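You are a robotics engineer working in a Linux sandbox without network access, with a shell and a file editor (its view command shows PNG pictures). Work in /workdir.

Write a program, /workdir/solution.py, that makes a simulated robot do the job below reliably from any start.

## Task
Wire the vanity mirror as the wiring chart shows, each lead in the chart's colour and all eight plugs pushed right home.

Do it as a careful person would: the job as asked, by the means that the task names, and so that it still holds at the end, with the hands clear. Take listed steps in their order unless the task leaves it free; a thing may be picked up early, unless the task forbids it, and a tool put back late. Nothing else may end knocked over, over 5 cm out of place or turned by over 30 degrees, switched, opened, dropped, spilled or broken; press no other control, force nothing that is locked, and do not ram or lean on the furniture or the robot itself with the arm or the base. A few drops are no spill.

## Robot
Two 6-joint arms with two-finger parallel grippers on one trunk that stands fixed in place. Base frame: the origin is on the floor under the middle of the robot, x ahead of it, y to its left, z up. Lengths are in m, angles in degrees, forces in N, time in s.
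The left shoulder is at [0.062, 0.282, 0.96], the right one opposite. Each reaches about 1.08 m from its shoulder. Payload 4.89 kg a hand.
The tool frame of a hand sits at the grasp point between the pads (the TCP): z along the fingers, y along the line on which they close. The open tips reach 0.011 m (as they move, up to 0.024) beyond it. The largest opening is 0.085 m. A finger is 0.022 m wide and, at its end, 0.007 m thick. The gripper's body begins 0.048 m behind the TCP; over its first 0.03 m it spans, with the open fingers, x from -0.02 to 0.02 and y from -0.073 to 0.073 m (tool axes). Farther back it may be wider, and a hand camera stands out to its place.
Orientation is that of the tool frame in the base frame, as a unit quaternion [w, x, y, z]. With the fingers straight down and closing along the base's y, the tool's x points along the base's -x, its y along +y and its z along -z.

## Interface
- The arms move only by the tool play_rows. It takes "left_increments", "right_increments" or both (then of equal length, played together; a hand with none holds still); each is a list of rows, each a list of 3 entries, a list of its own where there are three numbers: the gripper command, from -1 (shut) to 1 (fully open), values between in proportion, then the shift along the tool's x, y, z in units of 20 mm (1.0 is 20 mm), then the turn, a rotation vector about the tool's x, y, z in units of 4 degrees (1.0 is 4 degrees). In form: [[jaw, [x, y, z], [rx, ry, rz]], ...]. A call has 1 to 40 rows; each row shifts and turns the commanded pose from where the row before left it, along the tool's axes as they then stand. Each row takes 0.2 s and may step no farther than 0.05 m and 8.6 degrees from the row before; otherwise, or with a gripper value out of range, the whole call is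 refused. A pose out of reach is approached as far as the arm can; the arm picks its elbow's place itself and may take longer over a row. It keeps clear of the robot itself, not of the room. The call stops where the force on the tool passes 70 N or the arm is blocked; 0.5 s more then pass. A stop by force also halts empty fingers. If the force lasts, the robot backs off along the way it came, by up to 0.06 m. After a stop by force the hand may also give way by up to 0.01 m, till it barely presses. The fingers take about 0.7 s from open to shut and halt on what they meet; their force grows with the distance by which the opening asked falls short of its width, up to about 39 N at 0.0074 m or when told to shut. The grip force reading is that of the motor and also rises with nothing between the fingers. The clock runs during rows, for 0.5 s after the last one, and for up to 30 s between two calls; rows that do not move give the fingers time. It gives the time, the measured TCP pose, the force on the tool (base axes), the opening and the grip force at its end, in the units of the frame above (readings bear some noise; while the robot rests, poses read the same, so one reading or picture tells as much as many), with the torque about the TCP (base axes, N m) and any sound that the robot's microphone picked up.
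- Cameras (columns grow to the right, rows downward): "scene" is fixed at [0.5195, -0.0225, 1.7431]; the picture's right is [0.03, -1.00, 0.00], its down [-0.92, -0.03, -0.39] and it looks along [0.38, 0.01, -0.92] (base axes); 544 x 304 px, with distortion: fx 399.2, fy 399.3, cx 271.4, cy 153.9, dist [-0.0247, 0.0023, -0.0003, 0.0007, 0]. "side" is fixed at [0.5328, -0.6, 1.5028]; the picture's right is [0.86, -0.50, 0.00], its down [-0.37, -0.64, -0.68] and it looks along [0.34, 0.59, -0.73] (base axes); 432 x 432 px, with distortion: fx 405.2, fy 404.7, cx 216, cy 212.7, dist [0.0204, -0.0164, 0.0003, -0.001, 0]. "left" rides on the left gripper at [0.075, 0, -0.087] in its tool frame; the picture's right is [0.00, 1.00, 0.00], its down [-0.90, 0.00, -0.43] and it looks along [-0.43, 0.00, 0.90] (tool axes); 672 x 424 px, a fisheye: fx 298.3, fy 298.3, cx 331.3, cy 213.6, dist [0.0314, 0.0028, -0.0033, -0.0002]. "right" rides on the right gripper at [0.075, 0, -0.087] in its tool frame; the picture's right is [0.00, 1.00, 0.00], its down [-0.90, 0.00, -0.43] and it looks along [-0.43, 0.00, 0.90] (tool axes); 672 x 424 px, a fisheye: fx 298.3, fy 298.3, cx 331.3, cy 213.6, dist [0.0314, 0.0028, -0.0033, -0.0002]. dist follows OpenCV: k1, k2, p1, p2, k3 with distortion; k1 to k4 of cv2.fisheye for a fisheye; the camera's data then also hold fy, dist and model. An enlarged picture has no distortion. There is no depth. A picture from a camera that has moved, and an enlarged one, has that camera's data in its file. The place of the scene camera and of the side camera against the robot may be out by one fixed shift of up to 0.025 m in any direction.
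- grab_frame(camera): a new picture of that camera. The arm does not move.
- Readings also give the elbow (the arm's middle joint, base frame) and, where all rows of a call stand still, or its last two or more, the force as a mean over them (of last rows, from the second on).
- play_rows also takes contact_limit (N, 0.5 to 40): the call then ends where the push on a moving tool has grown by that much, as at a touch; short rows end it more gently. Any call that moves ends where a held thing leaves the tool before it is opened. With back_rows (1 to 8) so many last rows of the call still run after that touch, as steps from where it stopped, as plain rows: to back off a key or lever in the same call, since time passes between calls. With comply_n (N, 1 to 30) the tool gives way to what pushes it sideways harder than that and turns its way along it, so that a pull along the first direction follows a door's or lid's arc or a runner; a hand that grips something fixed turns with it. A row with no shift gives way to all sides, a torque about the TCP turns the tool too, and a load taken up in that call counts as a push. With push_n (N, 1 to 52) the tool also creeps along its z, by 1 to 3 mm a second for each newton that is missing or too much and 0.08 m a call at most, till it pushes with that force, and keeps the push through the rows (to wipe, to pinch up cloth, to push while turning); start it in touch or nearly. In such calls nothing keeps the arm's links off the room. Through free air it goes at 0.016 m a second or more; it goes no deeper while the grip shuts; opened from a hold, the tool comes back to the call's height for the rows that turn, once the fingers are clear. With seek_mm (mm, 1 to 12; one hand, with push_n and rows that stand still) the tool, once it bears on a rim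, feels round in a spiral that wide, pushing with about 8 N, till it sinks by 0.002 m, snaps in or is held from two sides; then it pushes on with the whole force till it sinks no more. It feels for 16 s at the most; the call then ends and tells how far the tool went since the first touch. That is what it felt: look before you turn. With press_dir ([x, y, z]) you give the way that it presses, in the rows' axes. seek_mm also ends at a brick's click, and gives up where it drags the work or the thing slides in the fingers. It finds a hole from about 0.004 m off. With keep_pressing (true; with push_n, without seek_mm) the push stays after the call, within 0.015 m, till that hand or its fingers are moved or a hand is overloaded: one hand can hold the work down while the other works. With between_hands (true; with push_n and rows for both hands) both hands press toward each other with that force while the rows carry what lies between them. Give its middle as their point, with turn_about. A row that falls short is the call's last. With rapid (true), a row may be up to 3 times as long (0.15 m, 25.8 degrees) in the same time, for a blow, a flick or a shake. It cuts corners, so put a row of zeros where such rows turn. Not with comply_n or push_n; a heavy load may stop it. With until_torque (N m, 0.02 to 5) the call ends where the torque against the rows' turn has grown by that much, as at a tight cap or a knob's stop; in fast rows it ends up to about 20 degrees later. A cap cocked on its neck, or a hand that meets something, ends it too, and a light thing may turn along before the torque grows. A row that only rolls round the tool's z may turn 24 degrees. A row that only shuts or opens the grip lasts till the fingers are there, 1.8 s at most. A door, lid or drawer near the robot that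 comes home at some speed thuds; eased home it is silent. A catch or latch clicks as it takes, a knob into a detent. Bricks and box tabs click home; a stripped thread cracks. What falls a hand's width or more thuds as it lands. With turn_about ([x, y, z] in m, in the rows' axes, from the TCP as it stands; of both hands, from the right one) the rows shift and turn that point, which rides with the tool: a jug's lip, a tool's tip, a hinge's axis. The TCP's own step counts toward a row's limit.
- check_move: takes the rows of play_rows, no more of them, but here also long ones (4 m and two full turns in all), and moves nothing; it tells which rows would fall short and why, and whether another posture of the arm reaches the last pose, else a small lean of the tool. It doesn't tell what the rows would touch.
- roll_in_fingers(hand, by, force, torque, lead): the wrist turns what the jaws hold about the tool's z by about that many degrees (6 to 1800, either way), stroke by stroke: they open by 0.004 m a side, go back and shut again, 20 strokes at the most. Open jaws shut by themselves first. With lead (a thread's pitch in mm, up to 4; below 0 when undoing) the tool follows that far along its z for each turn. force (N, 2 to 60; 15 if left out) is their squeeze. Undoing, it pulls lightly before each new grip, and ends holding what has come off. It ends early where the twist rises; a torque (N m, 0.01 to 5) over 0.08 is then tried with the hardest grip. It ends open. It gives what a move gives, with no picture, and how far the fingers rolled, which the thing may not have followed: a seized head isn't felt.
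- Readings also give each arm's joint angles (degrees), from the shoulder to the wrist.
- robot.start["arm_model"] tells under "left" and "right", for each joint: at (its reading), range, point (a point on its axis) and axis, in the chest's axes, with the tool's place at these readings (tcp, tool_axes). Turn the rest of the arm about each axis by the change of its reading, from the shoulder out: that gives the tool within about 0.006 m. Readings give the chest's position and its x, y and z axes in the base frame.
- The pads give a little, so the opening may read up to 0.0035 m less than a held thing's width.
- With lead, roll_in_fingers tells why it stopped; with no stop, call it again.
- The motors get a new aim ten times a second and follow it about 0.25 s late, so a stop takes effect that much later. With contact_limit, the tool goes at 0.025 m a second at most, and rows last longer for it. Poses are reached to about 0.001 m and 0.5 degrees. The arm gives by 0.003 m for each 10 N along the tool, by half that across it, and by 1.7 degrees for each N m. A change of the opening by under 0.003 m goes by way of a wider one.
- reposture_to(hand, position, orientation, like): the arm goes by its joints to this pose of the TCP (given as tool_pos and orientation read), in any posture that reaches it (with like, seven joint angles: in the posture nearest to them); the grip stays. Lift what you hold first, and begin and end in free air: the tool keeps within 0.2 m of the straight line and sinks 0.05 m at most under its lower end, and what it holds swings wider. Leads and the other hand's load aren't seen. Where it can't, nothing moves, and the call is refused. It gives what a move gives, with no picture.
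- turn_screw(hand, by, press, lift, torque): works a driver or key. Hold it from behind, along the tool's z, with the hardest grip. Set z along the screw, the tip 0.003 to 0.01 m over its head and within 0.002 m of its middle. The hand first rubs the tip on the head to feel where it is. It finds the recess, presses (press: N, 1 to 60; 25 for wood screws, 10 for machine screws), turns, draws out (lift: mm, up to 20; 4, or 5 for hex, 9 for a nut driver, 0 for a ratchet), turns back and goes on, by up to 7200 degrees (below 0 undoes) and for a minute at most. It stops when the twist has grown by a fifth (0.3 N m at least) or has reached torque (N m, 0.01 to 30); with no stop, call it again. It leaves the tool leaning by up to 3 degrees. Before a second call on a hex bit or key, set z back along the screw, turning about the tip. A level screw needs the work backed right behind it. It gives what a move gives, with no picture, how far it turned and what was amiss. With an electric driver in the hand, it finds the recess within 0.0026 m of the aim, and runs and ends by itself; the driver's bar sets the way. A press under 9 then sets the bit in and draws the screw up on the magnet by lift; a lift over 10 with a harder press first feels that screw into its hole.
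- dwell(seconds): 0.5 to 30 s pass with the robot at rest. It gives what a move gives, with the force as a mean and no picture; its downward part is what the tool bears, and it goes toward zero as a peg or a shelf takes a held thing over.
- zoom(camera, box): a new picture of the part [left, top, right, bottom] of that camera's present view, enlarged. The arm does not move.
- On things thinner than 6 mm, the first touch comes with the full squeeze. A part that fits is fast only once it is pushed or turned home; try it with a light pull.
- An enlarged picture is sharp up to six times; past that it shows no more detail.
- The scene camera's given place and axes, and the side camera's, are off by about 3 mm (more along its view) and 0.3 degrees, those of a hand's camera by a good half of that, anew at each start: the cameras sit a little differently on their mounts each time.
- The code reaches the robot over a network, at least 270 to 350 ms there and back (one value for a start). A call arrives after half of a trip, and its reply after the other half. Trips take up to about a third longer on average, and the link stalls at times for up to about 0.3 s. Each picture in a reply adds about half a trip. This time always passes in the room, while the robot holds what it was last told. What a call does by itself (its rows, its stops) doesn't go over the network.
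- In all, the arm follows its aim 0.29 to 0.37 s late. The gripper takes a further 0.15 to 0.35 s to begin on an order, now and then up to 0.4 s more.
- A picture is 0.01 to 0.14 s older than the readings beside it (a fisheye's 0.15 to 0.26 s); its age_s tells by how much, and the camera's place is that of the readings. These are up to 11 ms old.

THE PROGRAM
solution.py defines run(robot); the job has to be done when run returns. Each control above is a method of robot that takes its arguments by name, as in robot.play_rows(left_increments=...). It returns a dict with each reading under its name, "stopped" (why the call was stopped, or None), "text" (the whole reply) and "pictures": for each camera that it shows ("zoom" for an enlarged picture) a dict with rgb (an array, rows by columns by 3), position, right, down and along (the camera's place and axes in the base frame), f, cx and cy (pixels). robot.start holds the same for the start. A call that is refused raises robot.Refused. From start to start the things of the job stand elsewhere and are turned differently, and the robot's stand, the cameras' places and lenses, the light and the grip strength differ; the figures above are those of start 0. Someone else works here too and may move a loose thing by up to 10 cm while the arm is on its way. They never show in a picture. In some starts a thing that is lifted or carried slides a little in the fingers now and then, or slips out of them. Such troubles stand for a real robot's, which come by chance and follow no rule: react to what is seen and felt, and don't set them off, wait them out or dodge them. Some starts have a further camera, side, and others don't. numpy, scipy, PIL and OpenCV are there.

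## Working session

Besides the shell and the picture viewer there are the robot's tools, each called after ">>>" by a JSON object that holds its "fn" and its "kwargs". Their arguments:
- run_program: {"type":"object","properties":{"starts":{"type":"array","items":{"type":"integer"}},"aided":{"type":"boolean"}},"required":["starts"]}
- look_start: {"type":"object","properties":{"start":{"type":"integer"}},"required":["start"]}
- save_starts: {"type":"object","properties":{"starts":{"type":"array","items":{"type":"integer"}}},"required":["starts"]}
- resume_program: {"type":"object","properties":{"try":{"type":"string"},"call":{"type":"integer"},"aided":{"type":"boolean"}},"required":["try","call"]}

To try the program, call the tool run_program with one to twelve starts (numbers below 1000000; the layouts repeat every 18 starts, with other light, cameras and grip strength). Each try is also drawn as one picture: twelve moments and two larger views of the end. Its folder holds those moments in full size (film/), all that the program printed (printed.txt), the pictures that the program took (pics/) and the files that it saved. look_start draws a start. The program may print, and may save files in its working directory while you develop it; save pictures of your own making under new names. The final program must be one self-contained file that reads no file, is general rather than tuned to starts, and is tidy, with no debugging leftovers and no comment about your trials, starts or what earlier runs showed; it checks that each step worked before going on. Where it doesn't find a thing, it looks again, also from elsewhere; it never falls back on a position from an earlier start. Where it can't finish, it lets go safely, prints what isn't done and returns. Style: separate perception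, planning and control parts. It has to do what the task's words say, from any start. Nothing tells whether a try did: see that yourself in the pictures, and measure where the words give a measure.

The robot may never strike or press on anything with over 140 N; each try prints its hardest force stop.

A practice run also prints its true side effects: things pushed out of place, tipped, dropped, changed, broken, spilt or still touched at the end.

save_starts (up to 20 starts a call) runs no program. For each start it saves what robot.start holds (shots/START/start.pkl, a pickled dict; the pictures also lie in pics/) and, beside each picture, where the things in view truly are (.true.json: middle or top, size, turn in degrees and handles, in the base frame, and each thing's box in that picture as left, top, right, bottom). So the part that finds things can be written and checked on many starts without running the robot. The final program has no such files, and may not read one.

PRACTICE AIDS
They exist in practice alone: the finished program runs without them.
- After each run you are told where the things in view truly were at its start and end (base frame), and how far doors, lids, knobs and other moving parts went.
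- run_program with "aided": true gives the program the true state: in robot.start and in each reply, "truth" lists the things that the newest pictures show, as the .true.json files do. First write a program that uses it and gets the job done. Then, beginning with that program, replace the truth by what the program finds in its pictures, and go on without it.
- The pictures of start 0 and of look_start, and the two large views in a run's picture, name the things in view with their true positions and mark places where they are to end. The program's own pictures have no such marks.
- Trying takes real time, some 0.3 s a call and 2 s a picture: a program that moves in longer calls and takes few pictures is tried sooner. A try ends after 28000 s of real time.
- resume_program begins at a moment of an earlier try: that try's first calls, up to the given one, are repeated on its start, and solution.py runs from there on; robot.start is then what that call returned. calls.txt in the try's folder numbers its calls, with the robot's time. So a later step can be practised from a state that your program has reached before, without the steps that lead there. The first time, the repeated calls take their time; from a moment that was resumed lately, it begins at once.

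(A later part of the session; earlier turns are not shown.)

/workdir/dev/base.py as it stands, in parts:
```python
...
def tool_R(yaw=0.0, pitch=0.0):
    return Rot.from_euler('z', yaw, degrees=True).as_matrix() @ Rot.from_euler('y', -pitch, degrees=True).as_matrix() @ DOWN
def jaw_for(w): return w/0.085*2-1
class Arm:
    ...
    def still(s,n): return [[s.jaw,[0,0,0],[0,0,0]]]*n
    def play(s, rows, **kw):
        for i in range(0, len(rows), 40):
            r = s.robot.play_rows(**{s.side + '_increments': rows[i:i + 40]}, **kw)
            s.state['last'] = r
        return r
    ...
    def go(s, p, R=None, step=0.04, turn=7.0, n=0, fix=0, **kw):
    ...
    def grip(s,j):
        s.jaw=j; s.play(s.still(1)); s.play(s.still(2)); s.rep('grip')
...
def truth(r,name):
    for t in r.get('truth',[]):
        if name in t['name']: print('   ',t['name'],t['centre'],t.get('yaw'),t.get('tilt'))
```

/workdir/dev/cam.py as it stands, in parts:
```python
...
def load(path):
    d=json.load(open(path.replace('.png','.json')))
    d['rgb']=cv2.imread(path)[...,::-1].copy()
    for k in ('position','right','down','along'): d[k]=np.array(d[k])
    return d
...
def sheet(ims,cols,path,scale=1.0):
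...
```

>>> {"fn": "run_program", "kwargs": {"starts": [0], "aided": true}}

```text
start 0: the program ran to its end; ended at 41 s after 28 calls; force stops 0; side effects: mi black lead a is still touched; picture: runs/005_start0/film.png
truly, at the start (base frame, m): black lead middle [0.833, 0.355, 0.746]; black plug middle [0.693, 0.36, 0.749], turned -92.0 degrees; black plug middle [0.974, 0.349, 0.749], turned -92.0 degrees; white lead middle [0.863, 0.285, 0.746]; white plug middle [0.688, 0.293, 0.749], turned -93.0 degrees; white plug middle [1.039, 0.277, 0.749], turned -93.0 degrees; red lead middle [0.843, -0.385, 0.746]; red plug middle [0.703, -0.375, 0.749], turned -94.0 degrees; red plug middle [0.984, -0.395, 0.749], turned -94.0 degrees; white lead middle [0.866, -0.32, 0.746]; white plug middle [0.69, -0.32, 0.749], turned -90.0 degrees; white plug middle [1.041, -0.319, 0.749], turned -90.0 degrees
truly, at the end (base frame, m): black lead middle [0.73, 0.136, 0.762]; black plug middle [0.775, 0.033, 0.77], turned 90.0 degrees; black plug middle [0.767, 0.268, 0.753], turned -21.0 degrees; white lead middle [0.863, 0.285, 0.746]; white plug middle [0.688, 0.293, 0.749], turned -93.0 degrees; white plug middle [1.039, 0.277, 0.749], turned -93.0 degrees; red lead middle [0.843, -0.385, 0.746]; red plug middle [0.703, -0.375, 0.749], turned -94.0 degrees; red plug middle [0.984, -0.395, 0.749], turned -94.0 degrees; white lead middle [0.866, -0.32, 0.746]; white plug middle [0.69, -0.32, 0.749], turned -90.0 degrees; white plug middle [1.041, -0.319, 0.749], turned -90.0 degrees; vanity mirror back middle [0.865, -0.022, 0.77], turned -90.0 degrees
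right go [ 0.5019 -0.4521  1.0997] err [ 1.9 -2.1 -0.3] [0.2 0.  0. ] None F [-0.8, 0.1, -0.3] open 0.0852 0.1 j7 -21.8 t 2.4 {}
left go [0.6925 0.3593 0.9193] err [-0.5 -0.7 -0.7] [-0.3 -0.2  0.2] None F [1.0, -0.1, -0.1] open 0.0348 0.2 j7 -96.6 t 6.0 {}
left go [0.6935 0.3615 0.8207] err [0.5 1.5 0.7] [0.5 0.3 0.1] None F [0.6, 0.3, -1.1] open 0.0348 0.1 j7 -174.0 t 9.4 {}
left go [0.6968 0.3602 0.7897] err [-1.3 -0.5  0.5] [ 0.  -0.2  0.1] None F [-0.2, 0.0, -0.2] open 0.0348 0.0 j7 -174.1 t 13.6 {}
left go [0.6977 0.3604 0.7701] err [-0.4 -0.3  0.9] [ 0.1 -0.2 -0.4] None F [-0.4, 0.0, 0.9] open 0.0348 0.0 j7 -174.6 t 19.0 {}
left grip [0.6977 0.3604 0.7702]  None F [-0.7, 0.1, 0.0] open 0.0117 38.7 j7 -174.6 t 22.8 {'left_mean force': [0.04, 0.03, 0.27], 'right_mean force': [0.07, -0.05, -0.02]}
left go [0.6989 0.3604 0.829 ] err [ 0.8 -0.3 -0.2] [ 0.  -0.3  0.1] None F [0.6, 0.3, -0.2] open 0.0121 39.3 j7 -174.1 t 25.7 {}
    black plug [0.694, 0.359, 0.807] -77.0 89
    black plug [0.966, 0.351, 0.749] -97.0 90
left go [0.6882 0.2505 0.8292] err [-1.8  0.5 -0.8] [-0.2 -0.  -0.1] None F [0.5, 0.1, -0.1] open 0.0121 39.1 j7 -90.8 t 30.7 {}
    black plug [0.688, 0.245, 0.808] 0.0 90
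    black plug [0.902, 0.359, 0.749] -86.0 90
left go [0.711  0.0807 0.8325] err [1.  0.7 2.5] [-0.3  0.1  0.1] None F [0.4, 1.0, -0.1] open 0.0121 39.1 j7 -44.9 t 34.0 {}
    black plug [0.713, 0.076, 0.811] 30.0 90
    black plug [0.806, 0.31, 0.75] -42.0 87
left go [0.75   0.0327 0.7975] err [ 0.  -0.3 -2.5] [ 0.6  0.  -0.2] None F [-0.1, -0.4, 0.1] open 0.0121 38.9 j7 20.2 t 37.4 {}
    black plug [0.755, 0.033, 0.776] 89.0 89
    black plug [0.767, 0.268, 0.753] -21.0 77
left go [0.7697 0.0331 0.7913] err [-0.3  0.1  0.3] [-0.2  0.1  0.1] None F [-0.7, 0.4, 0.1] open 0.0121 39.2 j7 19.8 t 39.4 {}
    black plug [0.775, 0.033, 0.77] 90.0 89
    black plug [0.767, 0.268, 0.753] -21.0 77
```

```bash
cd /workdir/dev; python3 - <<'E'
from cam import *
fs=sorted(glob.glob('../runs/005_start0/pics/*.png'))[4:]
cs=[load(f) for f in fs]
print([f[-12:] for f in fs])
ims=[]
for c in cs:
    im=c['rgb'] if c['position'][2]>1.3 else c['rgb'][::-1,::-1]
    s=420/max(im.shape[:2]); ims.append(cv2.resize(np.ascontiguousarray(im),None,fx=s,fy=s,interpolation=cv2.INTER_AREA))
sheet(ims,4,'m0.png')
E
```

```text
['009_zoom.png', '014_zoom.png', '018_zoom.png', '020_zoom.png', '021_left.png', '022_zoom.png', '025_zoom.png', '027_zoom.png', '030_zoom.png', '032_zoom.png', '033_zoom.png', '034_left.png']
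```

View /workdir/dev/m0.png

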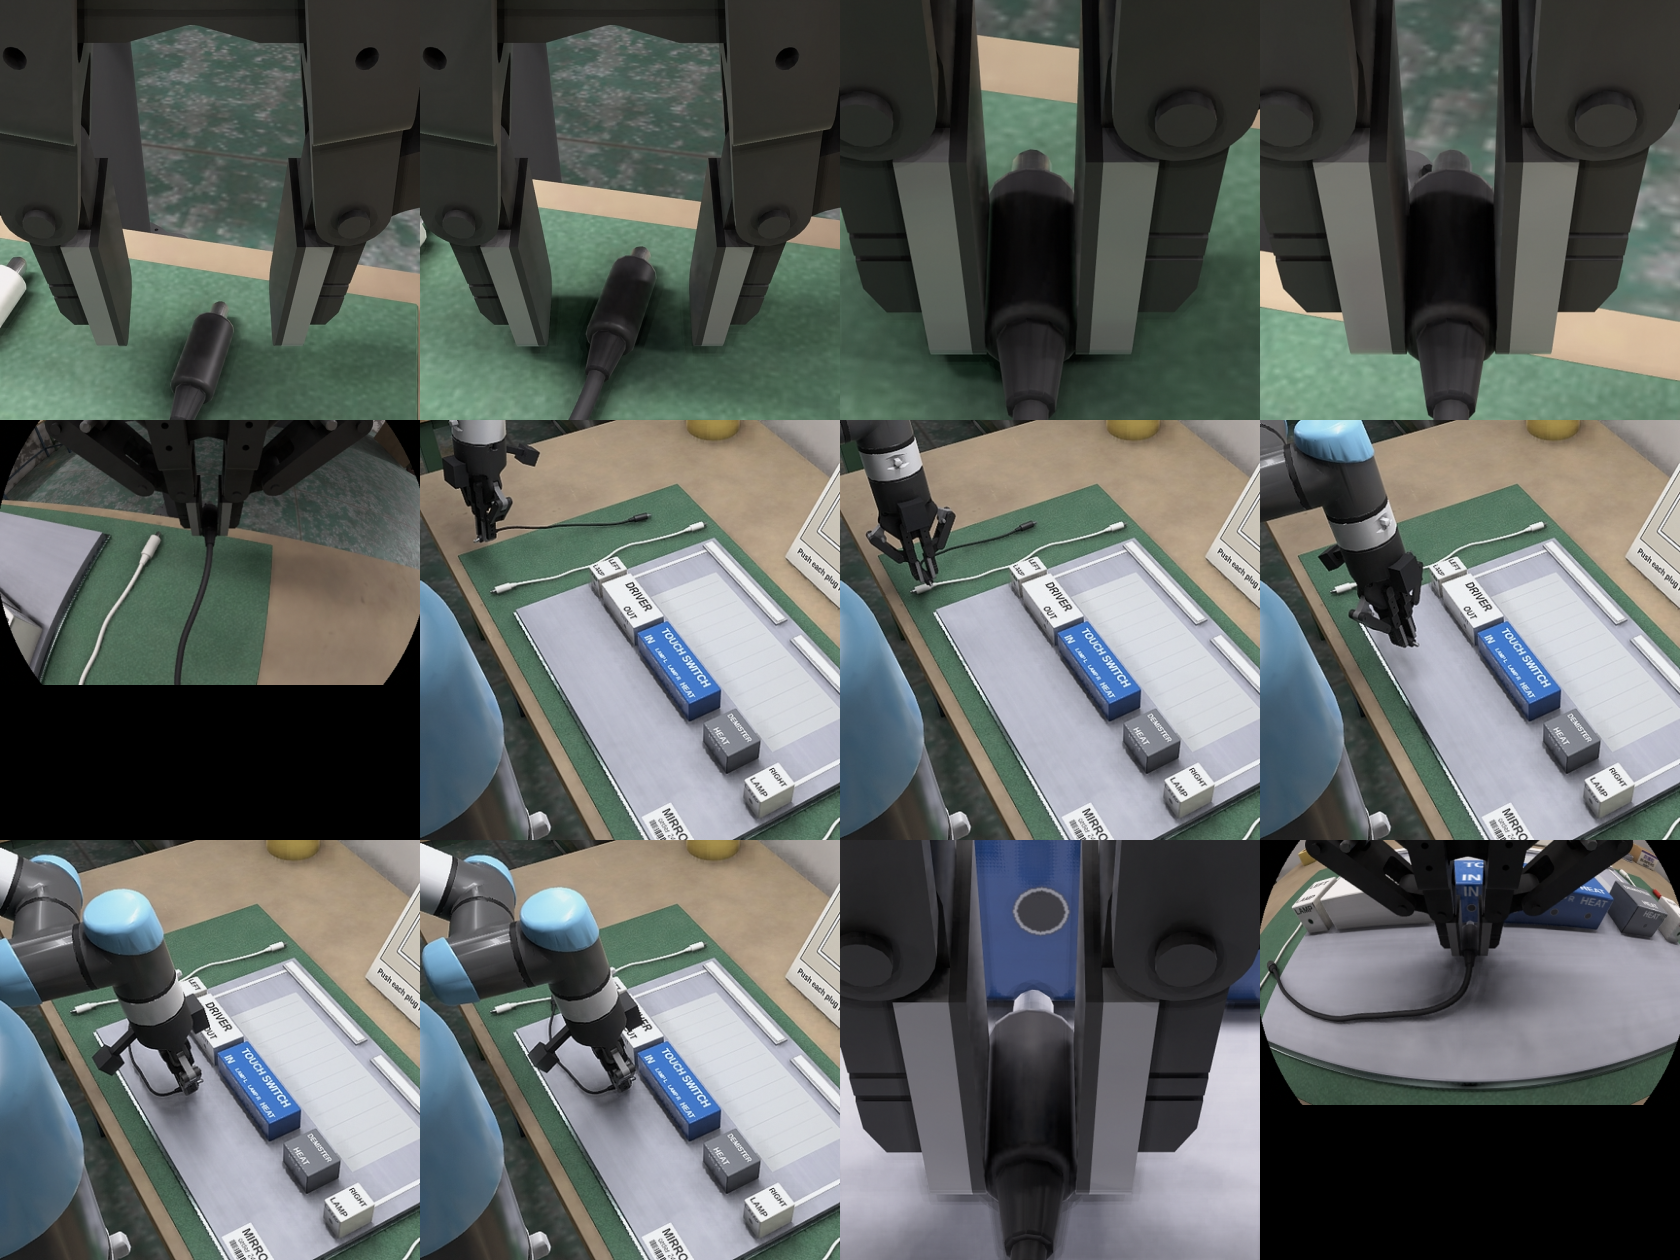

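```bash
cd /workdir; cat > dev/e4.py <<'E'
def run(robot):
    st = {'last': robot.start}
    L, Rr = Arm(robot, 'left', st), Arm(robot, 'right', st)
    L.jaw=-1
    def shot():
        r=robot.zoom(camera='left', box=[275, 230, 387, 342]); truth(r,'black plug')
    R=tool_R(0,10)
    L.go([0.778,0.032,0.7953], R, step=0.02, fix=3); shot()
    for k in range(18):
        d=L.R.T@np.array([0.001,0,0])/0.02
        r=L.play([[-1,d.tolist(),[0,0,0]]]+L.still(4))
        print(k,L.p,r['left_mean force'],r['left_ft_torque'],r['left_opening'],[l for l in r['text'].split('\n') if 'sound' in l or 'click' in l])
        if k%4==3: shot()
        if abs(r['left_mean force'][0])>30: break
    shot()
    print(r['text'])
E
cat dev/base.py dev/e4.py > solution.py
```

```text
(no output)
```

>>> {"fn": "resume_program", "kwargs": {"try": "005_start0", "call": 28, "aided": true}}

```text
start 0: the program ran to its end; ended at 86 s after 28 calls; force stops 0; side effects: mi black lead a is still touched; picture: runs/006_start0/film.png
truly, at the start (base frame, m): black lead middle [0.833, 0.355, 0.746]; black plug middle [0.693, 0.36, 0.749], turned -92.0 degrees; black plug middle [0.974, 0.349, 0.749], turned -92.0 degrees; white lead middle [0.863, 0.285, 0.746]; white plug middle [0.688, 0.293, 0.749], turned -93.0 degrees; white plug middle [1.039, 0.277, 0.749], turned -93.0 degrees; red lead middle [0.843, -0.385, 0.746]; red plug middle [0.703, -0.375, 0.749], turned -94.0 degrees; red plug middle [0.984, -0.395, 0.749], turned -94.0 degrees; white lead middle [0.866, -0.32, 0.746]; white plug middle [0.69, -0.32, 0.749], turned -90.0 degrees; white plug middle [1.041, -0.319, 0.749], turned -90.0 degrees
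truly, at the end (base frame, m): black lead middle [0.743, 0.134, 0.765]; black plug middle [0.798, 0.032, 0.775], turned 90.0 degrees; black plug middle [0.771, 0.267, 0.753], turned -23.0 degrees; white lead middle [0.863, 0.285, 0.746]; white plug middle [0.688, 0.293, 0.749], turned -93.0 degrees; white plug middle [1.039, 0.277, 0.749], turned -93.0 degrees; red lead middle [0.843, -0.385, 0.746]; red plug middle [0.703, -0.375, 0.749], turned -94.0 degrees; red plug middle [0.984, -0.395, 0.749], turned -94.0 degrees; white lead middle [0.866, -0.32, 0.746]; white plug middle [0.69, -0.32, 0.749], turned -90.0 degrees; white plug middle [1.041, -0.319, 0.749], turned -90.0 degrees; vanity mirror back middle [0.865, -0.022, 0.77], turned -90.0 degrees; wiring chart middle [1.229, -0.075, 0.873], turned -89.0 degrees
2 [0.7796 0.032  0.7947] [-0.07, 0.16, -0.14] [-0.02, 0.0, -0.02] 0.012 []
3 [0.7821 0.031  0.7957] [0.04, -0.04, 0.0] [-0.01, 0.01, 0.01] 0.012 []
    black plug [0.787, 0.031, 0.774] 90.0 91
    black plug [0.771, 0.267, 0.753] -23.0 77
4 [0.783  0.0311 0.7967] [0.06, -0.08, 0.09] [-0.02, 0.0, -0.02] 0.012 []
5 [0.784  0.0311 0.7967] [-0.01, -0.07, 0.01] [0.02, 0.01, -0.01] 0.012 []
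6 [0.7848 0.0319 0.796 ] [-1.16, 1.14, -1.05] [0.09, 0.04, 0.03] 0.012 []
7 [0.7856 0.0316 0.7961] [-2.53, 2.99, -0.59] [0.03, 0.03, 0.08] 0.012 []
    black plug [0.79, 0.032, 0.775] 90.0 88
    black plug [0.771, 0.267, 0.753] -23.0 78
8 [0.7864 0.0317 0.7962] [-4.04, 1.18, -0.38] [0.01, 0.12, 0.0] 0.012 []
9 [0.787  0.0315 0.7962] [-4.46, 3.12, 0.17] [0.03, 0.08, 0.05] 0.012 []
10 [0.7874 0.0315 0.7963] [-5.81, 3.17, 0.56] [0.07, 0.08, 0.07] 0.012 []
11 [0.788  0.0317 0.7963] [-7.39, 1.13, 0.61] [0.0, 0.13, 0.02] 0.012 []
    black plug [0.793, 0.032, 0.775] 90.0 88
    black plug [0.771, 0.267, 0.753] -23.0 77
12 [0.7884 0.0317 0.7962] [-8.51, 0.92, 2.29] [0.04, 0.14, 0.01] 0.012 []
13 [0.7893 0.0317 0.7962] [-10.46, 1.44, 2.77] [0.0, 0.14, 0.04] 0.012 []
14 [0.791  0.0319 0.7961] [-8.01, 0.83, 2.35] [0.05, 0.1, 0.0] 0.012 []
15 [0.7927 0.0318 0.7961] [-8.11, 0.94, 2.68] [0.0, 0.09, 0.01] 0.012 []
    black plug [0.797, 0.032, 0.774] 90.0 88
    black plug [0.771, 0.267, 0.753] -23.0 77
16 [0.7931 0.0318 0.796 ] [-8.35, 1.04, 0.85] [0.03, 0.16, -0.01] 0.012 []
17 [0.7932 0.0318 0.7961] [-12.72, 1.72, 2.11] [-0.01, 0.22, 0.04] 0.012 []
    black plug [0.798, 0.032, 0.775] 90.0 88
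    black plug [0.771, 0.267, 0.753] -23.0 77
time_s: 84.8
left_tool_pos: [0.7932, 0.0318, 0.7961]
left_orientation: [0.078, 0.001, 0.997, 0.001]
left_force: [-13.1, 1.9, 1.8]
left_mean force: [-12.72, 1.72, 2.11]
left_ft_torque: [-0.01, 0.22, 0.04]
left_opening: 0.012
left_grasp_force: 39.2
left_joint angles: [19.5, 54.0, 0.0, 64.9, 127.3, 93.0, 19.2]
left_elbow: [0.3814, 0.2993, 1.2085]
right_tool_pos: [0.5019, -0.4517, 1.0998]
right_orientation: [0.0, 0.001, 1.0, 0.0]
right_force: [0.3, 0.1, -0.7]
right_mean force: [-0.24, -0.28, 0.02]
right_ft_torque: [-0.01, -0.02, 0.01]
right_opening: 0.0852
right_grasp_force: 0.1
right_joint angles: [-21.7, -9.2, 0.0, 104.7, 95.6, 89.9, -21.7]
right_elbow: [0.0009, -0.3861, 1.3796]
left joints allow a turn about the tool's z of: [190.0, -150.0]
chest position: [-0.0005, -0.0002, 0.9601]
chest axes: [[1.0, 0.0, 0.0003], [0.0, 1.0, 0.0], [-0.0003, 0.0, 1.0]]
```

```bash
cd /workdir; cat > dev/e5.py <<'E'
def run(robot):
    st = {'last': robot.start}
    L, Rr = Arm(robot, 'left', st), Arm(robot, 'right', st)
    L.jaw=-1
    def shot(b=[275, 230, 387, 342]):
        r=robot.zoom(camera='left', box=b); truth(r,'black plug')
    for k in range(8):
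        d=L.R.T@np.array([0.001,0,0])/0.02
        r=L.play([[-1,d.tolist(),[0,0,0]]]+L.still(4))
        print(k,L.p,r['left_mean force'],r['left_ft_torque'],r['left_opening'],[l for l in r['text'].split('\n') if 'sound' in l or 'click' in l])
        if abs(r['left_mean force'][0])>30: break
    shot()
    d=L.R.T@np.array([-0.001,0,0])/0.02
    for k in range(16):
        r=L.play([[-1,d.tolist(),[0,0,0]]]+L.still(4))
        print(k,L.p,r['left_mean force'],r['left_ft_torque'])
        if r['left_mean force'][0]>-2: break
    L.grip(jaw_for(0.024)); shot()
    L.go(L.p+[0,0,0.04],step=0.01); L.grip(1); 
    L.go([0.81,0.032,0.85],tool_R(0,-15)); shot([275, 170, 387, 282])
    L.go([0.78,0.15,0.90],tool_R(0,0)); robot.grab_frame(camera='left')
    L.go([0.78,0.27,0.86],tool_R(0,0)); robot.grab_frame(camera='left'); shot([231, 100, 431, 300])
    L.go([0.78,0.27,0.83],tool_R(70,10)); robot.grab_frame(camera='left'); shot([231, 130, 431, 330])
    L.go([0.55,0.4,1.0],tool_R(0,0)); robot.zoom(camera='scene',box=[110,90,330,270])
E
cat dev/base.py dev/e5.py > solution.py; tail -2 runs/006_start0/calls.txt
```

```text
55 84.8 s play_rows
56 85.2 s zoom
```

>>> {"fn": "resume_program", "kwargs": {"try": "006_start0", "call": 56, "aided": true}}

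```text
start 0: the program ran to its end; ended at 147 s after 37 calls; force stops 0; side effects: none; picture: runs/007_start0/film.png
truly, at the start (base frame, m): black lead middle [0.833, 0.355, 0.746]; black plug middle [0.693, 0.36, 0.749], turned -92.0 degrees; black plug middle [0.974, 0.349, 0.749], turned -92.0 degrees; white lead middle [0.863, 0.285, 0.746]; white plug middle [0.688, 0.293, 0.749], turned -93.0 degrees; white plug middle [1.039, 0.277, 0.749], turned -93.0 degrees; red lead middle [0.843, -0.385, 0.746]; red plug middle [0.703, -0.375, 0.749], turned -94.0 degrees; red plug middle [0.984, -0.395, 0.749], turned -94.0 degrees; white lead middle [0.866, -0.32, 0.746]; white plug middle [0.69, -0.32, 0.749], turned -90.0 degrees; white plug middle [1.041, -0.319, 0.749], turned -90.0 degrees
truly, at the end (base frame, m): black lead middle [0.744, 0.134, 0.763]; black plug middle [0.799, 0.032, 0.774], turned 90.0 degrees; black plug middle [0.771, 0.267, 0.753], turned -23.0 degrees; white lead middle [0.863, 0.285, 0.746]; white plug middle [0.688, 0.293, 0.749], turned -93.0 degrees; white plug middle [1.039, 0.277, 0.749], turned -93.0 degrees; red lead middle [0.843, -0.385, 0.746]; red plug middle [0.703, -0.375, 0.749], turned -94.0 degrees; red plug middle [0.984, -0.395, 0.749], turned -94.0 degrees; white lead middle [0.866, -0.32, 0.746]; white plug middle [0.69, -0.32, 0.749], turned -90.0 degrees; white plug middle [1.041, -0.319, 0.749], turned -90.0 degrees
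 3.63] [0.09, 0.32, 0.09] 0.012 []
4 [0.794  0.0315 0.7958] [-22.78, 3.92, 4.84] [0.14, 0.33, 0.09] 0.012 []
5 [0.7938 0.0317 0.7959] [-24.68, 3.97, 3.81] [0.1, 0.38, 0.04] 0.012 []
6 [0.7941 0.0317 0.7958] [-27.55, 4.23, 3.67] [0.08, 0.46, 0.08] 0.012 []
7 [0.7952 0.0315 0.7956] [-30.04, 6.79, 3.72] [0.14, 0.56, 0.12] 0.012 []
    black plug [0.798, 0.032, 0.774] 90.0 90
    black plug [0.771, 0.267, 0.753] -23.0 77
0 [0.7953 0.0315 0.7955] [-25.53, 4.42, 3.22] [0.12, 0.52, 0.07]
1 [0.7953 0.0316 0.7955] [-22.01, 3.61, 3.13] [0.08, 0.51, 0.06]
2 [0.7953 0.0315 0.7955] [-21.96, 3.29, 2.69] [0.08, 0.5, 0.05]
3 [0.7953 0.0316 0.7954] [-19.55, 2.95, 4.42] [0.06, 0.44, 0.08]
4 [0.7952 0.0316 0.7953] [-13.05, 2.1, 1.74] [0.07, 0.33, 0.0]
5 [0.7951 0.0316 0.7953] [-10.17, 1.56, 1.18] [0.04, 0.27, -0.01]
6 [0.795  0.0316 0.7952] [-4.19, 1.12, -0.02] [-0.01, 0.12, 0.03]
7 [0.795  0.0316 0.7952] [-4.11, 1.1, -0.19] [0.03, 0.13, 0.01]
8 [0.795  0.0316 0.7952] [-3.98, 1.24, -0.45] [0.03, 0.16, 0.02]
9 [0.7949 0.0316 0.7951] [-0.79, 0.31, -0.33] [-0.01, 0.07, 0.01]
left grip [0.7949 0.0317 0.7951]  None F [-0.5, 0.6, -0.1] open 0.0242 0.1 j7 19.1 t 124.3 {'left_mean force': [0.29, -0.25, -0.15], 'right_mean force': [0.01, -0.24, 0.03]}
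    black plug [0.799, 0.032, 0.774] 90.0 91
    black plug [0.771, 0.267, 0.753] -23.0 77
left go [0.7935 0.0308 0.8348] err [-1.4 -0.9 -0.3] [0. 0. 0.] None F [-0.4, -0.4, 0.6] open 0.0242 0.2 j7 19.2 t 127.0 {}
left grip [0.7936 0.0308 0.8348]  None F [0.3, 0.4, -0.5] open 0.0846 0.2 j7 19.2 t 130.7 {'left_mean force': [0.04, -0.21, 0.13], 'right_mean force': [-0.15, -0.18, 0.11]}
left go [0.8097 0.032  0.851 ] err [-0.3  0.   1. ] [-0.1 -0.3 -0.2] None F [0.4, -0.1, -0.2] open 0.0846 0.1 j7 16.3 t 132.7 {}
    black plug [0.799, 0.032, 0.774] 90.0 91
    black plug [0.771, 0.267, 0.753] -23.0 77
left go [0.783  0.1488 0.8977] err [ 3.  -1.2 -2.3] [0.  0.1 0.2] None F [-0.7, 0.4, -0.3] open 0.0846 0.0 j7 10.8 t 135.1 {}
left go [0.7773 0.2736 0.8613] err [-2.7  3.6  1.3] [-0.1  0.1  0.2] None F [0.7, -0.1, -0.5] open 0.0846 0.0 j7 1.1 t 137.6 {}
    black plug [0.799, 0.032, 0.774] 90.0 91
    black plug [0.771, 0.267, 0.753] -23.0 77
left go [0.7805 0.2683 0.8314] err [ 0.5 -1.7  1.4] [ 0.1 -0.3 -0.2] None F [-0.6, 0.1, -0.3] open 0.0846 0.1 j7 74.3 t 141.8 {}
    black plug [0.771, 0.267, 0.753] -23.0 77
left go [0.5478 0.4006 1.0013] err [-2.2  0.6  1.3] [ 0.2 -0.1  0.1] None F [-0.8, 0.6, 0.0] open 0.0846 0.1 j7 -13.5 t 146.2 {}
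```

```bash
cd /workdir/dev; cat > show.py <<'E'
import sys
from cam import *
run=sys.argv[1]; size=int(sys.argv[2]); cols=int(sys.argv[3])
fs=[f for f in sorted(glob.glob(f'../runs/{run}*/pics/*.png')) if not f.split('/')[-1].startswith('000')]
if len(sys.argv)>4: fs=eval('fs['+sys.argv[4]+']') if ':' in sys.argv[4] else [f for f in fs if f.split('/')[-1].split('_')[0].lstrip('0') in sys.argv[4].split(',')]
print([f.split('/')[-1][:-4] for f in fs])
ims=[]
for f in fs:
    c=load(f)
    im=c['rgb'] if c['down'][2]<0 and c['position'][2]>1.3 else c['rgb'][::-1,::-1]
    s=size/max(im.shape[:2]); im=cv2.resize(np.ascontiguousarray(im),None,fx=s,fy=s,interpolation=cv2.INTER_AREA)
    cv2.putText(im,f.split('/')[-1][:-4],(3,14),0,0.45,(255,255,0),1); ims.append(im)
sheet(ims,cols,'m0.png')
E
python3 show.py 007 400 3
```

```text
['072_zoom', '083_zoom', '100_zoom', '106_zoom', '108_left', '110_left', '112_zoom', '114_left', '115_zoom', '118_zoom']
```

View /workdir/dev/m0.png

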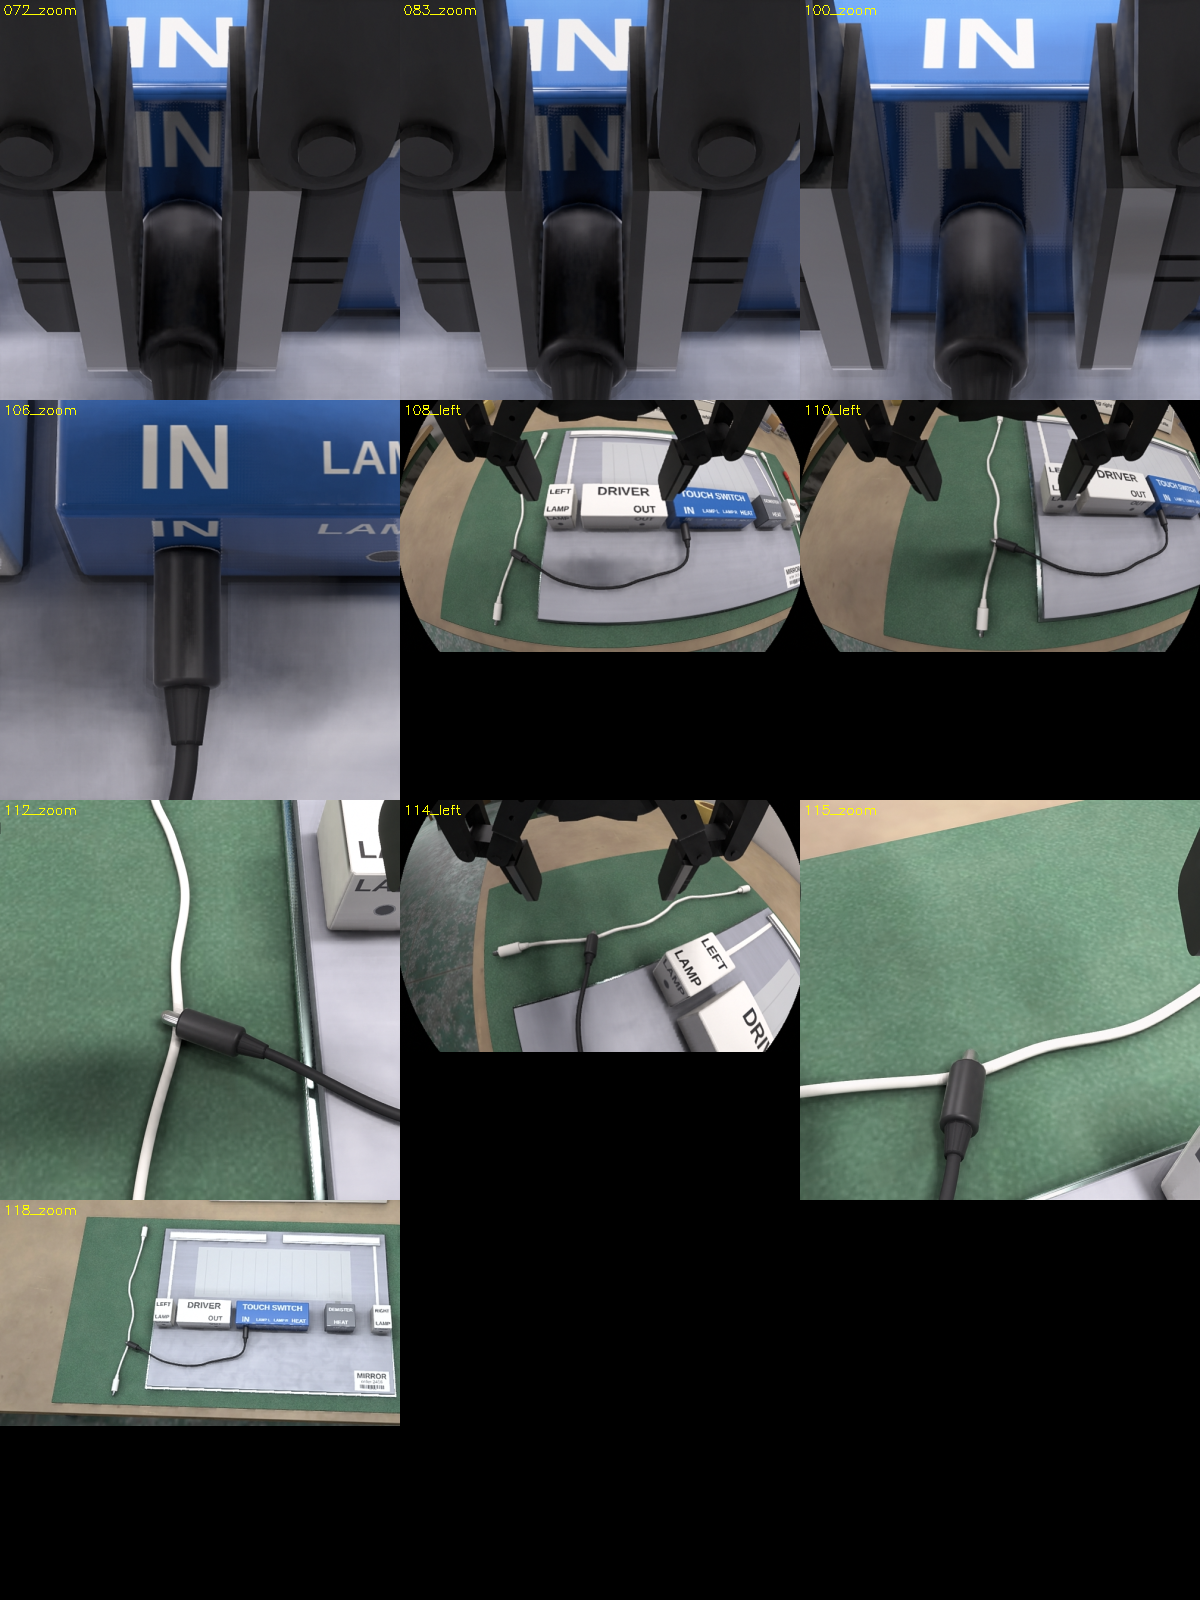

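```bash
cd /workdir/dev; python3 - <<'E'
from cam import *
import pickle
from scipy.spatial.transform import Rotation as Rot
ims=[]
for s in range(18):
    d=pickle.load(open(f'../shots/{s}/start.pkl','rb'))
    o=[]
    for h in ('left','right'):
        q=d[h+'_orientation'];R=Rot.from_quat([q[1],q[2],q[3],q[0]]).as_matrix()
        c=d['pictures'][h]
        o+=[np.round(R.T@(c['position']-d[h+'_tool_pos'])*1000,1),np.round(R.T@c['along'],3),c['f'],c['cx'],c['cy']]
    print(s,*o,c['rgb'].shape, 'side' in d['pictures'])
    c=d['pictures']['left']
    ims.append(cv2.resize(np.hstack([c['rgb'][240:320,190:250],c['rgb'][240:320,420:480]]),None,fx=2,fy=2,interpolation=cv2.INTER_CUBIC))
sheet(ims,6,'m0.png')
print(d['arm_model']['left'])
E
```

```text
0 [ 74.9   0.4 -88.1] [-0.431 -0.001  0.902] 298.3 331.3 213.6 [ 74.1  -0.7 -87.2] [-0.431  0.     0.902] 298.3 331.3 213.6 (424, 672, 3) True
1 [ 75.1   0.4 -88. ] [-0.431  0.     0.902] 298.3 331.3 213.6 [ 74.2  -0.1 -87.3] [-0.431  0.     0.902] 298.3 331.3 213.6 (424, 672, 3) True
2 [ 74.7   0.2 -88. ] [-0.431 -0.002  0.902] 298.3 331.3 213.6 [ 75.1  -1.3 -87.3] [-0.432 -0.     0.902] 298.3 331.3 213.6 (424, 672, 3) True
3 [ 75.1   0.2 -87.8] [-0.431  0.     0.902] 298.3 331.3 213.6 [ 74.4  -0.8 -87.4] [-0.431  0.002  0.902] 298.3 331.3 213.6 (424, 672, 3) True
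4 [ 75.1   0.3 -88.2] [-0.43  -0.002  0.903] 298.3 331.3 213.6 [ 73.8  -0.6 -87.3] [-0.43  -0.002  0.903] 298.3 331.3 213.6 (424, 672, 3) True
5 [ 74.9   0.  -87.8] [-0.429  0.     0.903] 298.3 331.3 213.6 [ 75.8  -0.9 -87.3] [-0.429  0.001  0.903] 298.3 331.3 213.6 (424, 672, 3) True
6 [ 75.3   0.2 -88.2] [-0.431 -0.001  0.902] 298.3 331.3 213.6 [ 74.5   0.7 -87.4] [-0.431 -0.001  0.902] 298.3 331.3 213.6 (424, 672, 3) True
7 [ 75.2  -0.3 -88.4] [-0.43  -0.002  0.903] 298.3 331.3 213.6 [ 76.    0.9 -87.2] [-0.43  -0.002  0.903] 298.3 331.3 213.6 (424, 672, 3) True
8 [ 75.   -0.3 -88. ] [-0.429 -0.001  0.903] 298.3 331.3 213.6 [ 76.2  -0.3 -87.3] [-0.43  -0.     0.903] 298.3 331.3 213.6 (424, 672, 3) True
9 [ 75.1  -0.5 -88. ] [-0.43  -0.     0.903] 298.3 331.3 213.6 [ 76.2  -0.2 -87.4] [-0.43  -0.     0.903] 298.3 331.3 213.6 (424, 672, 3) True
10 [ 74.8   0.4 -88.1] [-0.429 -0.002  0.904] 298.3 331.3 213.6 [ 74.4  -0.9 -87.4] [-0.429 -0.002  0.904] 298.3 331.3 213.6 (424, 672, 3) True
11 [ 75.2  -0.4 -88.2] [-0.431 -0.     0.902] 298.3 331.3 213.6 [ 76.3  -0.2 -87.3] [-0.431 -0.     0.902] 298.3 331.3 213.6 (424, 672, 3) True
12 [ 75.6  -0.1 -87.9] [-0.43  -0.     0.903] 298.3 331.3 213.6 [ 75.    1.  -87.4] [-0.431 -0.     0.903] 298.3 331.3 213.6 (424, 672, 3) True
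13 [ 75.2  -0.2 -88.2] [-0.43  -0.001  0.903] 298.3 331.3 213.6 [ 75.5   0.8 -87.5] [-0.43  -0.001  0.903] 298.3 331.3 213.6 (424, 672, 3) True
14 [ 74.9   0.5 -88.2] [-0.431 -0.001  0.902] 298.3 331.3 213.6 [ 73.5  -0.3 -87.4] [-0.431 -0.001  0.902] 298.3 331.3 213.6 (424, 672, 3) True
15 [ 75.4  -0.1 -88.3] [-0.429 -0.     0.903] 298.3 331.3 213.6 [ 75.2   1.2 -87.5] [-0.429 -0.001  0.903] 298.3 331.3 213.6 (424, 672, 3) True
16 [ 75.3  -0.3 -88.3] [-0.43  -0.003  0.903] 298.3 331.3 213.6 [ 76.1   0.9 -87.2] [-0.43  -0.002  0.903] 298.3 331.3 213.6 (424, 672, 3) True
17 [ 75.    0.5 -87.6] [-0.43  -0.002  0.903] 298.3 331.3 213.6 [ 74.2  -0.6 -87.3] [-0.43  -0.002  0.903] 298.3 331.3 213.6 (424, 672, 3) True
{'at': [11.34, 22.2, 0.0, 85.04, 107.26, 89.98, 11.35], 'range': [[-170.0, 170.0], [-95.0, 112.0], [0.0, 0.0], [2.0, 164.0], [-66.0, 273.0], [-170.0, 170.0], [-175.0, 175.0]], 'point': [[0.06, 0.42, 0.0], [0.0329, 0.2847, 0.0], [0.0329, 0.2847, 0.0], [0.2161, 0.3815, 0.3935], [0.5832, 0.3079, 0.2773], [0.5582, 0.1834, 0.2773], [0.6562, 0.1637, 0.1773]], 'axis': [[0.0, 0.0, -1.0], [0.1967, 0.9805, 0.0], [0.0, 0.0, 0.0], [0.1967, 0.9805, 0.0], [-0.1967, -0.9805, 0.0], [0.9805, -0.1967, 0.0003], [-0.0002, 0.0003, 1.0]], 'slides': [False, False, False, False, False, False, False], 'tcp': [0.6563, 0.1636, 0.0353], 'tool_axes': [[-1.0, 0.0, -0.0002], [0.0, 1.0, -0.0003], [0.0002, -0.0003, -1.0]]}
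```

View /workdir/dev/m0.png

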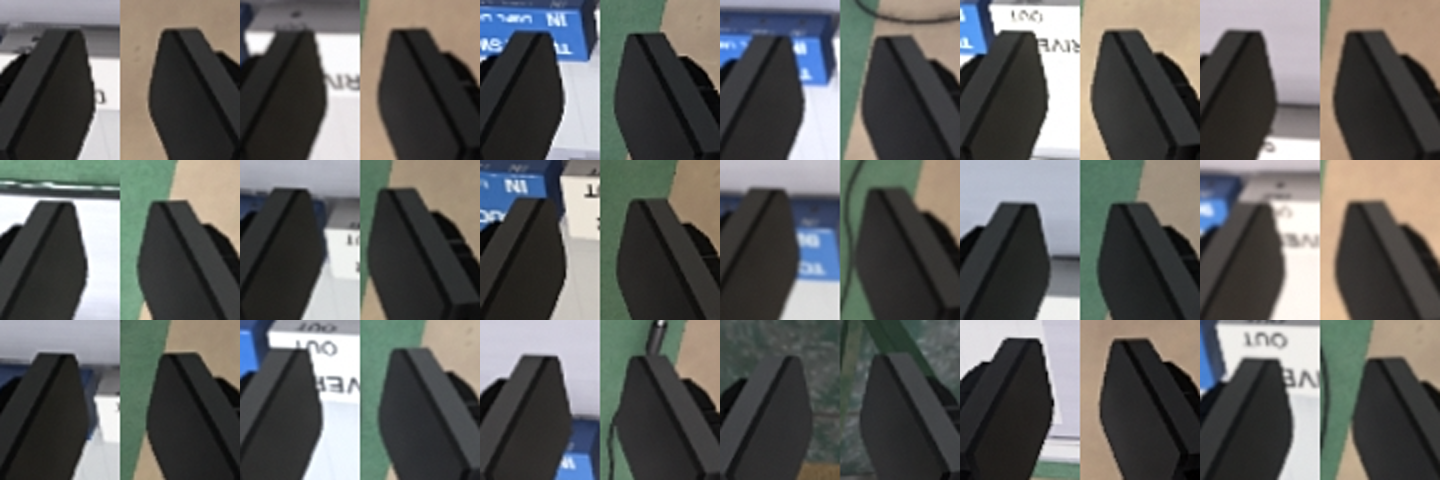

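```bash
cd /workdir; cat > dev/e6.py <<'E'
def run(robot):
    st = {'last': robot.start}
    L, Rr = Arm(robot, 'left', st), Arm(robot, 'right', st)
    L.jaw=-1
    L.rep=lambda *a,**k:None
    R=tool_R(0,10)
    def out(tag,r): print(tag,L.p,r['left_force'],r['stopped'],r['time_s'],{k:v for k,v in r.items() if k not in robot.start and 'joints allow' not in k and 'mean' not in k})
    for dy,dz in ((0,0),(0,0.0015),(0,-0.0015),(0.0015,0),(0,0.0025)):
        L.go([0.778,0.032+dy,0.7956+dz], R, step=0.02, fix=3)
        out('at %s %s'%(dy,dz),st['last'])
        r=L.go(L.p+[0.026,0,0],step=0.001,contact_limit=16); out('  push',r)
        r=L.play(L.still(3)); out('  rest',r)
        r=L.go(L.p-[0.02,0,0],step=0.002); out('  back',r)
    L.go([0.781,0.0335,0.798], R, step=0.02, fix=3)
    r=L.play(L.still(10),push_n=18,seek_mm=5,press_dir=(L.R.T@[1,0,0]).tolist()); out('seek',r); print(r['text'][:400])
    r=robot.zoom(camera='left', box=[275, 230, 387, 342]); truth(r,'black plug')
E
cat dev/base.py dev/e6.py > solution.py
```

```text
(no output)
```

>>> {"fn": "resume_program", "kwargs": {"try": "005_start0", "call": 28, "aided": true}}

```text
start 0: the program ran to its end; ended at 128 s after 39 calls; force stops 0; side effects: mi black lead a is still touched; picture: runs/008_start0/film.png
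truly, at the start (base frame, m): black lead middle [0.833, 0.355, 0.746]; black plug middle [0.693, 0.36, 0.749], turned -92.0 degrees; black plug middle [0.974, 0.349, 0.749], turned -92.0 degrees; white lead middle [0.863, 0.285, 0.746]; white plug middle [0.688, 0.293, 0.749], turned -93.0 degrees; white plug middle [1.039, 0.277, 0.749], turned -93.0 degrees; red lead middle [0.843, -0.385, 0.746]; red plug middle [0.703, -0.375, 0.749], turned -94.0 degrees; red plug middle [0.984, -0.395, 0.749], turned -94.0 degrees; white lead middle [0.866, -0.32, 0.746]; white plug middle [0.69, -0.32, 0.749], turned -90.0 degrees; white plug middle [1.041, -0.319, 0.749], turned -90.0 degrees
truly, at the end (base frame, m): black lead middle [0.743, 0.134, 0.767]; black plug middle [0.798, 0.032, 0.776], turned 90.0 degrees; black plug middle [0.771, 0.267, 0.753], turned -23.0 degrees; white lead middle [0.863, 0.285, 0.746]; white plug middle [0.688, 0.293, 0.749], turned -93.0 degrees; white plug middle [1.039, 0.277, 0.749], turned -93.0 degrees; red lead middle [0.843, -0.385, 0.746]; red plug middle [0.703, -0.375, 0.749], turned -94.0 degrees; red plug middle [0.984, -0.395, 0.749], turned -94.0 degrees; white lead middle [0.866, -0.32, 0.746]; white plug middle [0.69, -0.32, 0.749], turned -90.0 degrees; white plug middle [1.041, -0.319, 0.749], turned -90.0 degrees; vanity mirror back middle [0.865, -0.022, 0.77], turned -90.0 degrees; wiring chart middle [1.229, -0.075, 0.873], turned -89.0 degrees
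ed; the commanded pose now lies on the row's line, as far along as the tool got 83.0 {'heard': 'snap', 'stopped in row 24 (left hand)': "the force on the tool changed by as much as was asked; the commanded pose now lies on the row's line, as far along as the tool got"}
  rest [0.793  0.0318 0.7951] [-0.8, 3.1, 3.2] None 84.8 {}
  back [0.7737 0.0316 0.7936] [-0.2, 0.4, 0.0] None 88.0 {'heard': 'pop'}
at 0.0015 0 [0.778  0.0335 0.7957] [-0.8, 0.3, -0.2] None 92.2 {}
  push [0.7934 0.032  0.7954] [0.0, -2.2, -0.9] stopped in row 24 (left hand): the force on the tool changed by as much as was asked; the commanded pose now lies on the row's line, as far along as the tool got 97.9 {'heard': 'snap', 'stopped in row 24 (left hand)': "the force on the tool changed by as much as was asked; the commanded pose now lies on the row's line, as far along as the tool got"}
  rest [0.7933 0.032  0.7953] [-3.2, -3.3, -1.0] None 99.5 {}
  back [0.774  0.0337 0.7943] [-0.3, 0.9, 0.0] None 102.7 {'heard': 'pop'}
at 0 0.0025 [0.778  0.0319 0.7984] [0.4, -0.2, 0.2] None 106.9 {}
  push [0.7932 0.0319 0.7962] [-0.9, -0.5, 0.1] stopped in row 24 (left hand): the force on the tool changed by as much as was asked; the commanded pose now lies on the row's line, as far along as the tool got 112.7 {'heard': 'snap', 'stopped in row 24 (left hand)': "the force on the tool changed by as much as was asked; the commanded pose now lies on the row's line, as far along as the tool got"}
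  rest [0.7931 0.0319 0.7961] [-4.0, 4.6, -1.5] None 114.4 {}
  back [0.7739 0.032  0.7971] [-0.6, 0.3, 0.0] None 117.6 {'heard': 'pop'}
seek [0.7943 0.0321 0.7973] [-2.0, 0.1, 0.1] stopped in row 10 (left hand): it sank and bears again, or is held from two sides; the commanded pose is now the measured one 127.6 {'the left tool went since the first touch': [0.0076, -0.0002, 0.0009], 'heard': 'snap', 'stopped in row 10 (left hand)': 'it sank and bears again, or is held from two sides; the commanded pose is now the measured one'}
time_s: 127.6
left_tool_pos: [0.7943, 0.0321, 0.7973]
left_orientation: [0.056, -0.001, 0.998, -0.004]
left_force: [-2.0, 0.1, 0.1]
left_mean force: [-7.02, -0.75, 0.11]
left_ft_torque: [0.01, -0.08, -0.02]
left_opening: 0.0122
left_grasp_force: 38.4
left_joint angles: [19.1, 54.6, 0.0, 62.5, 123.3, 91.7, 19.1]
left_elbow: [0.3844, 0.3, 1.2045]
right_tool_pos: [0.502, -0.4517, 1.0996]
right_orient
    black plug [0.798, 0.032, 0.776] 90.0 84
    black plug [0.771, 0.267, 0.753] -23.0 77
```

```bash
cd /workdir; head -12 runs/008*/printed.txt
```

```text
at 0 0 [0.7789 0.032  0.7952] [-0.4, 0.0, 0.4] None 45.4 {}
  push [0.7929 0.0318 0.7951] [-2.8, 0.3, 0.5] stopped in row 23 (left hand): the force on the tool changed by as much as was asked; the commanded pose now lies on the row's line, as far along as the tool got 50.9 {'heard': 'snap', 'stopped in row 23 (left hand)': "the force on the tool changed by as much as was asked; the commanded pose now lies on the row's line, as far along as the tool got"}
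  rest [0.7927 0.032  0.795 ] [-2.1, -0.3, 1.3] None 52.5 {}
  back [0.7728 0.0306 0.7946] [-1.0, 0.2, -0.1] None 55.7 {'heard': 'pop'}
at 0 0.0015 [0.7777 0.0326 0.7969] [0.4, -0.1, -0.5] None 61.3 {}
  push [0.7934 0.0321 0.7954] [-0.8, -0.8, 0.1] stopped in row 25 (left hand): the force on the tool changed by as much as was asked; the commanded pose now lies on the row's line, as far along as the tool got 67.1 {'heard': 'snap', 'stopped in row 25 (left hand)': "the force on the tool changed by as much as was asked; the commanded pose now lies on the row's line, as far along as the tool got"}
  rest [0.7933 0.0318 0.7953] [-3.1, 0.9, 0.4] None 68.8 {}
  back [0.7731 0.0324 0.795 ] [0.2, 0.4, 1.0] None 72.0 {'heard': 'pop'}
at 0 -0.0015 [0.7773 0.0318 0.7947] [-0.4, 0.4, 0.2] None 77.5 {}
  push [0.7931 0.032  0.7951] [-1.9, 0.8, 1.8] stopped in row 24 (left hand): the force on the tool changed by as much as was asked; the commanded pose now lies on the row's line, as far along as the tool got 83.0 {'heard': 'snap', 'stopped in row 24 (left hand)': "the force on the tool changed by as much as was asked; the commanded pose now lies on the row's line, as far along as the tool got"}
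  rest [0.793  0.0318 0.7951] [-0.8, 3.1, 3.2] None 84.8 {}
  back [0.7737 0.0316 0.7936] [-0.2, 0.4, 0.0] None 88.0 {'heard': 'pop'}
```

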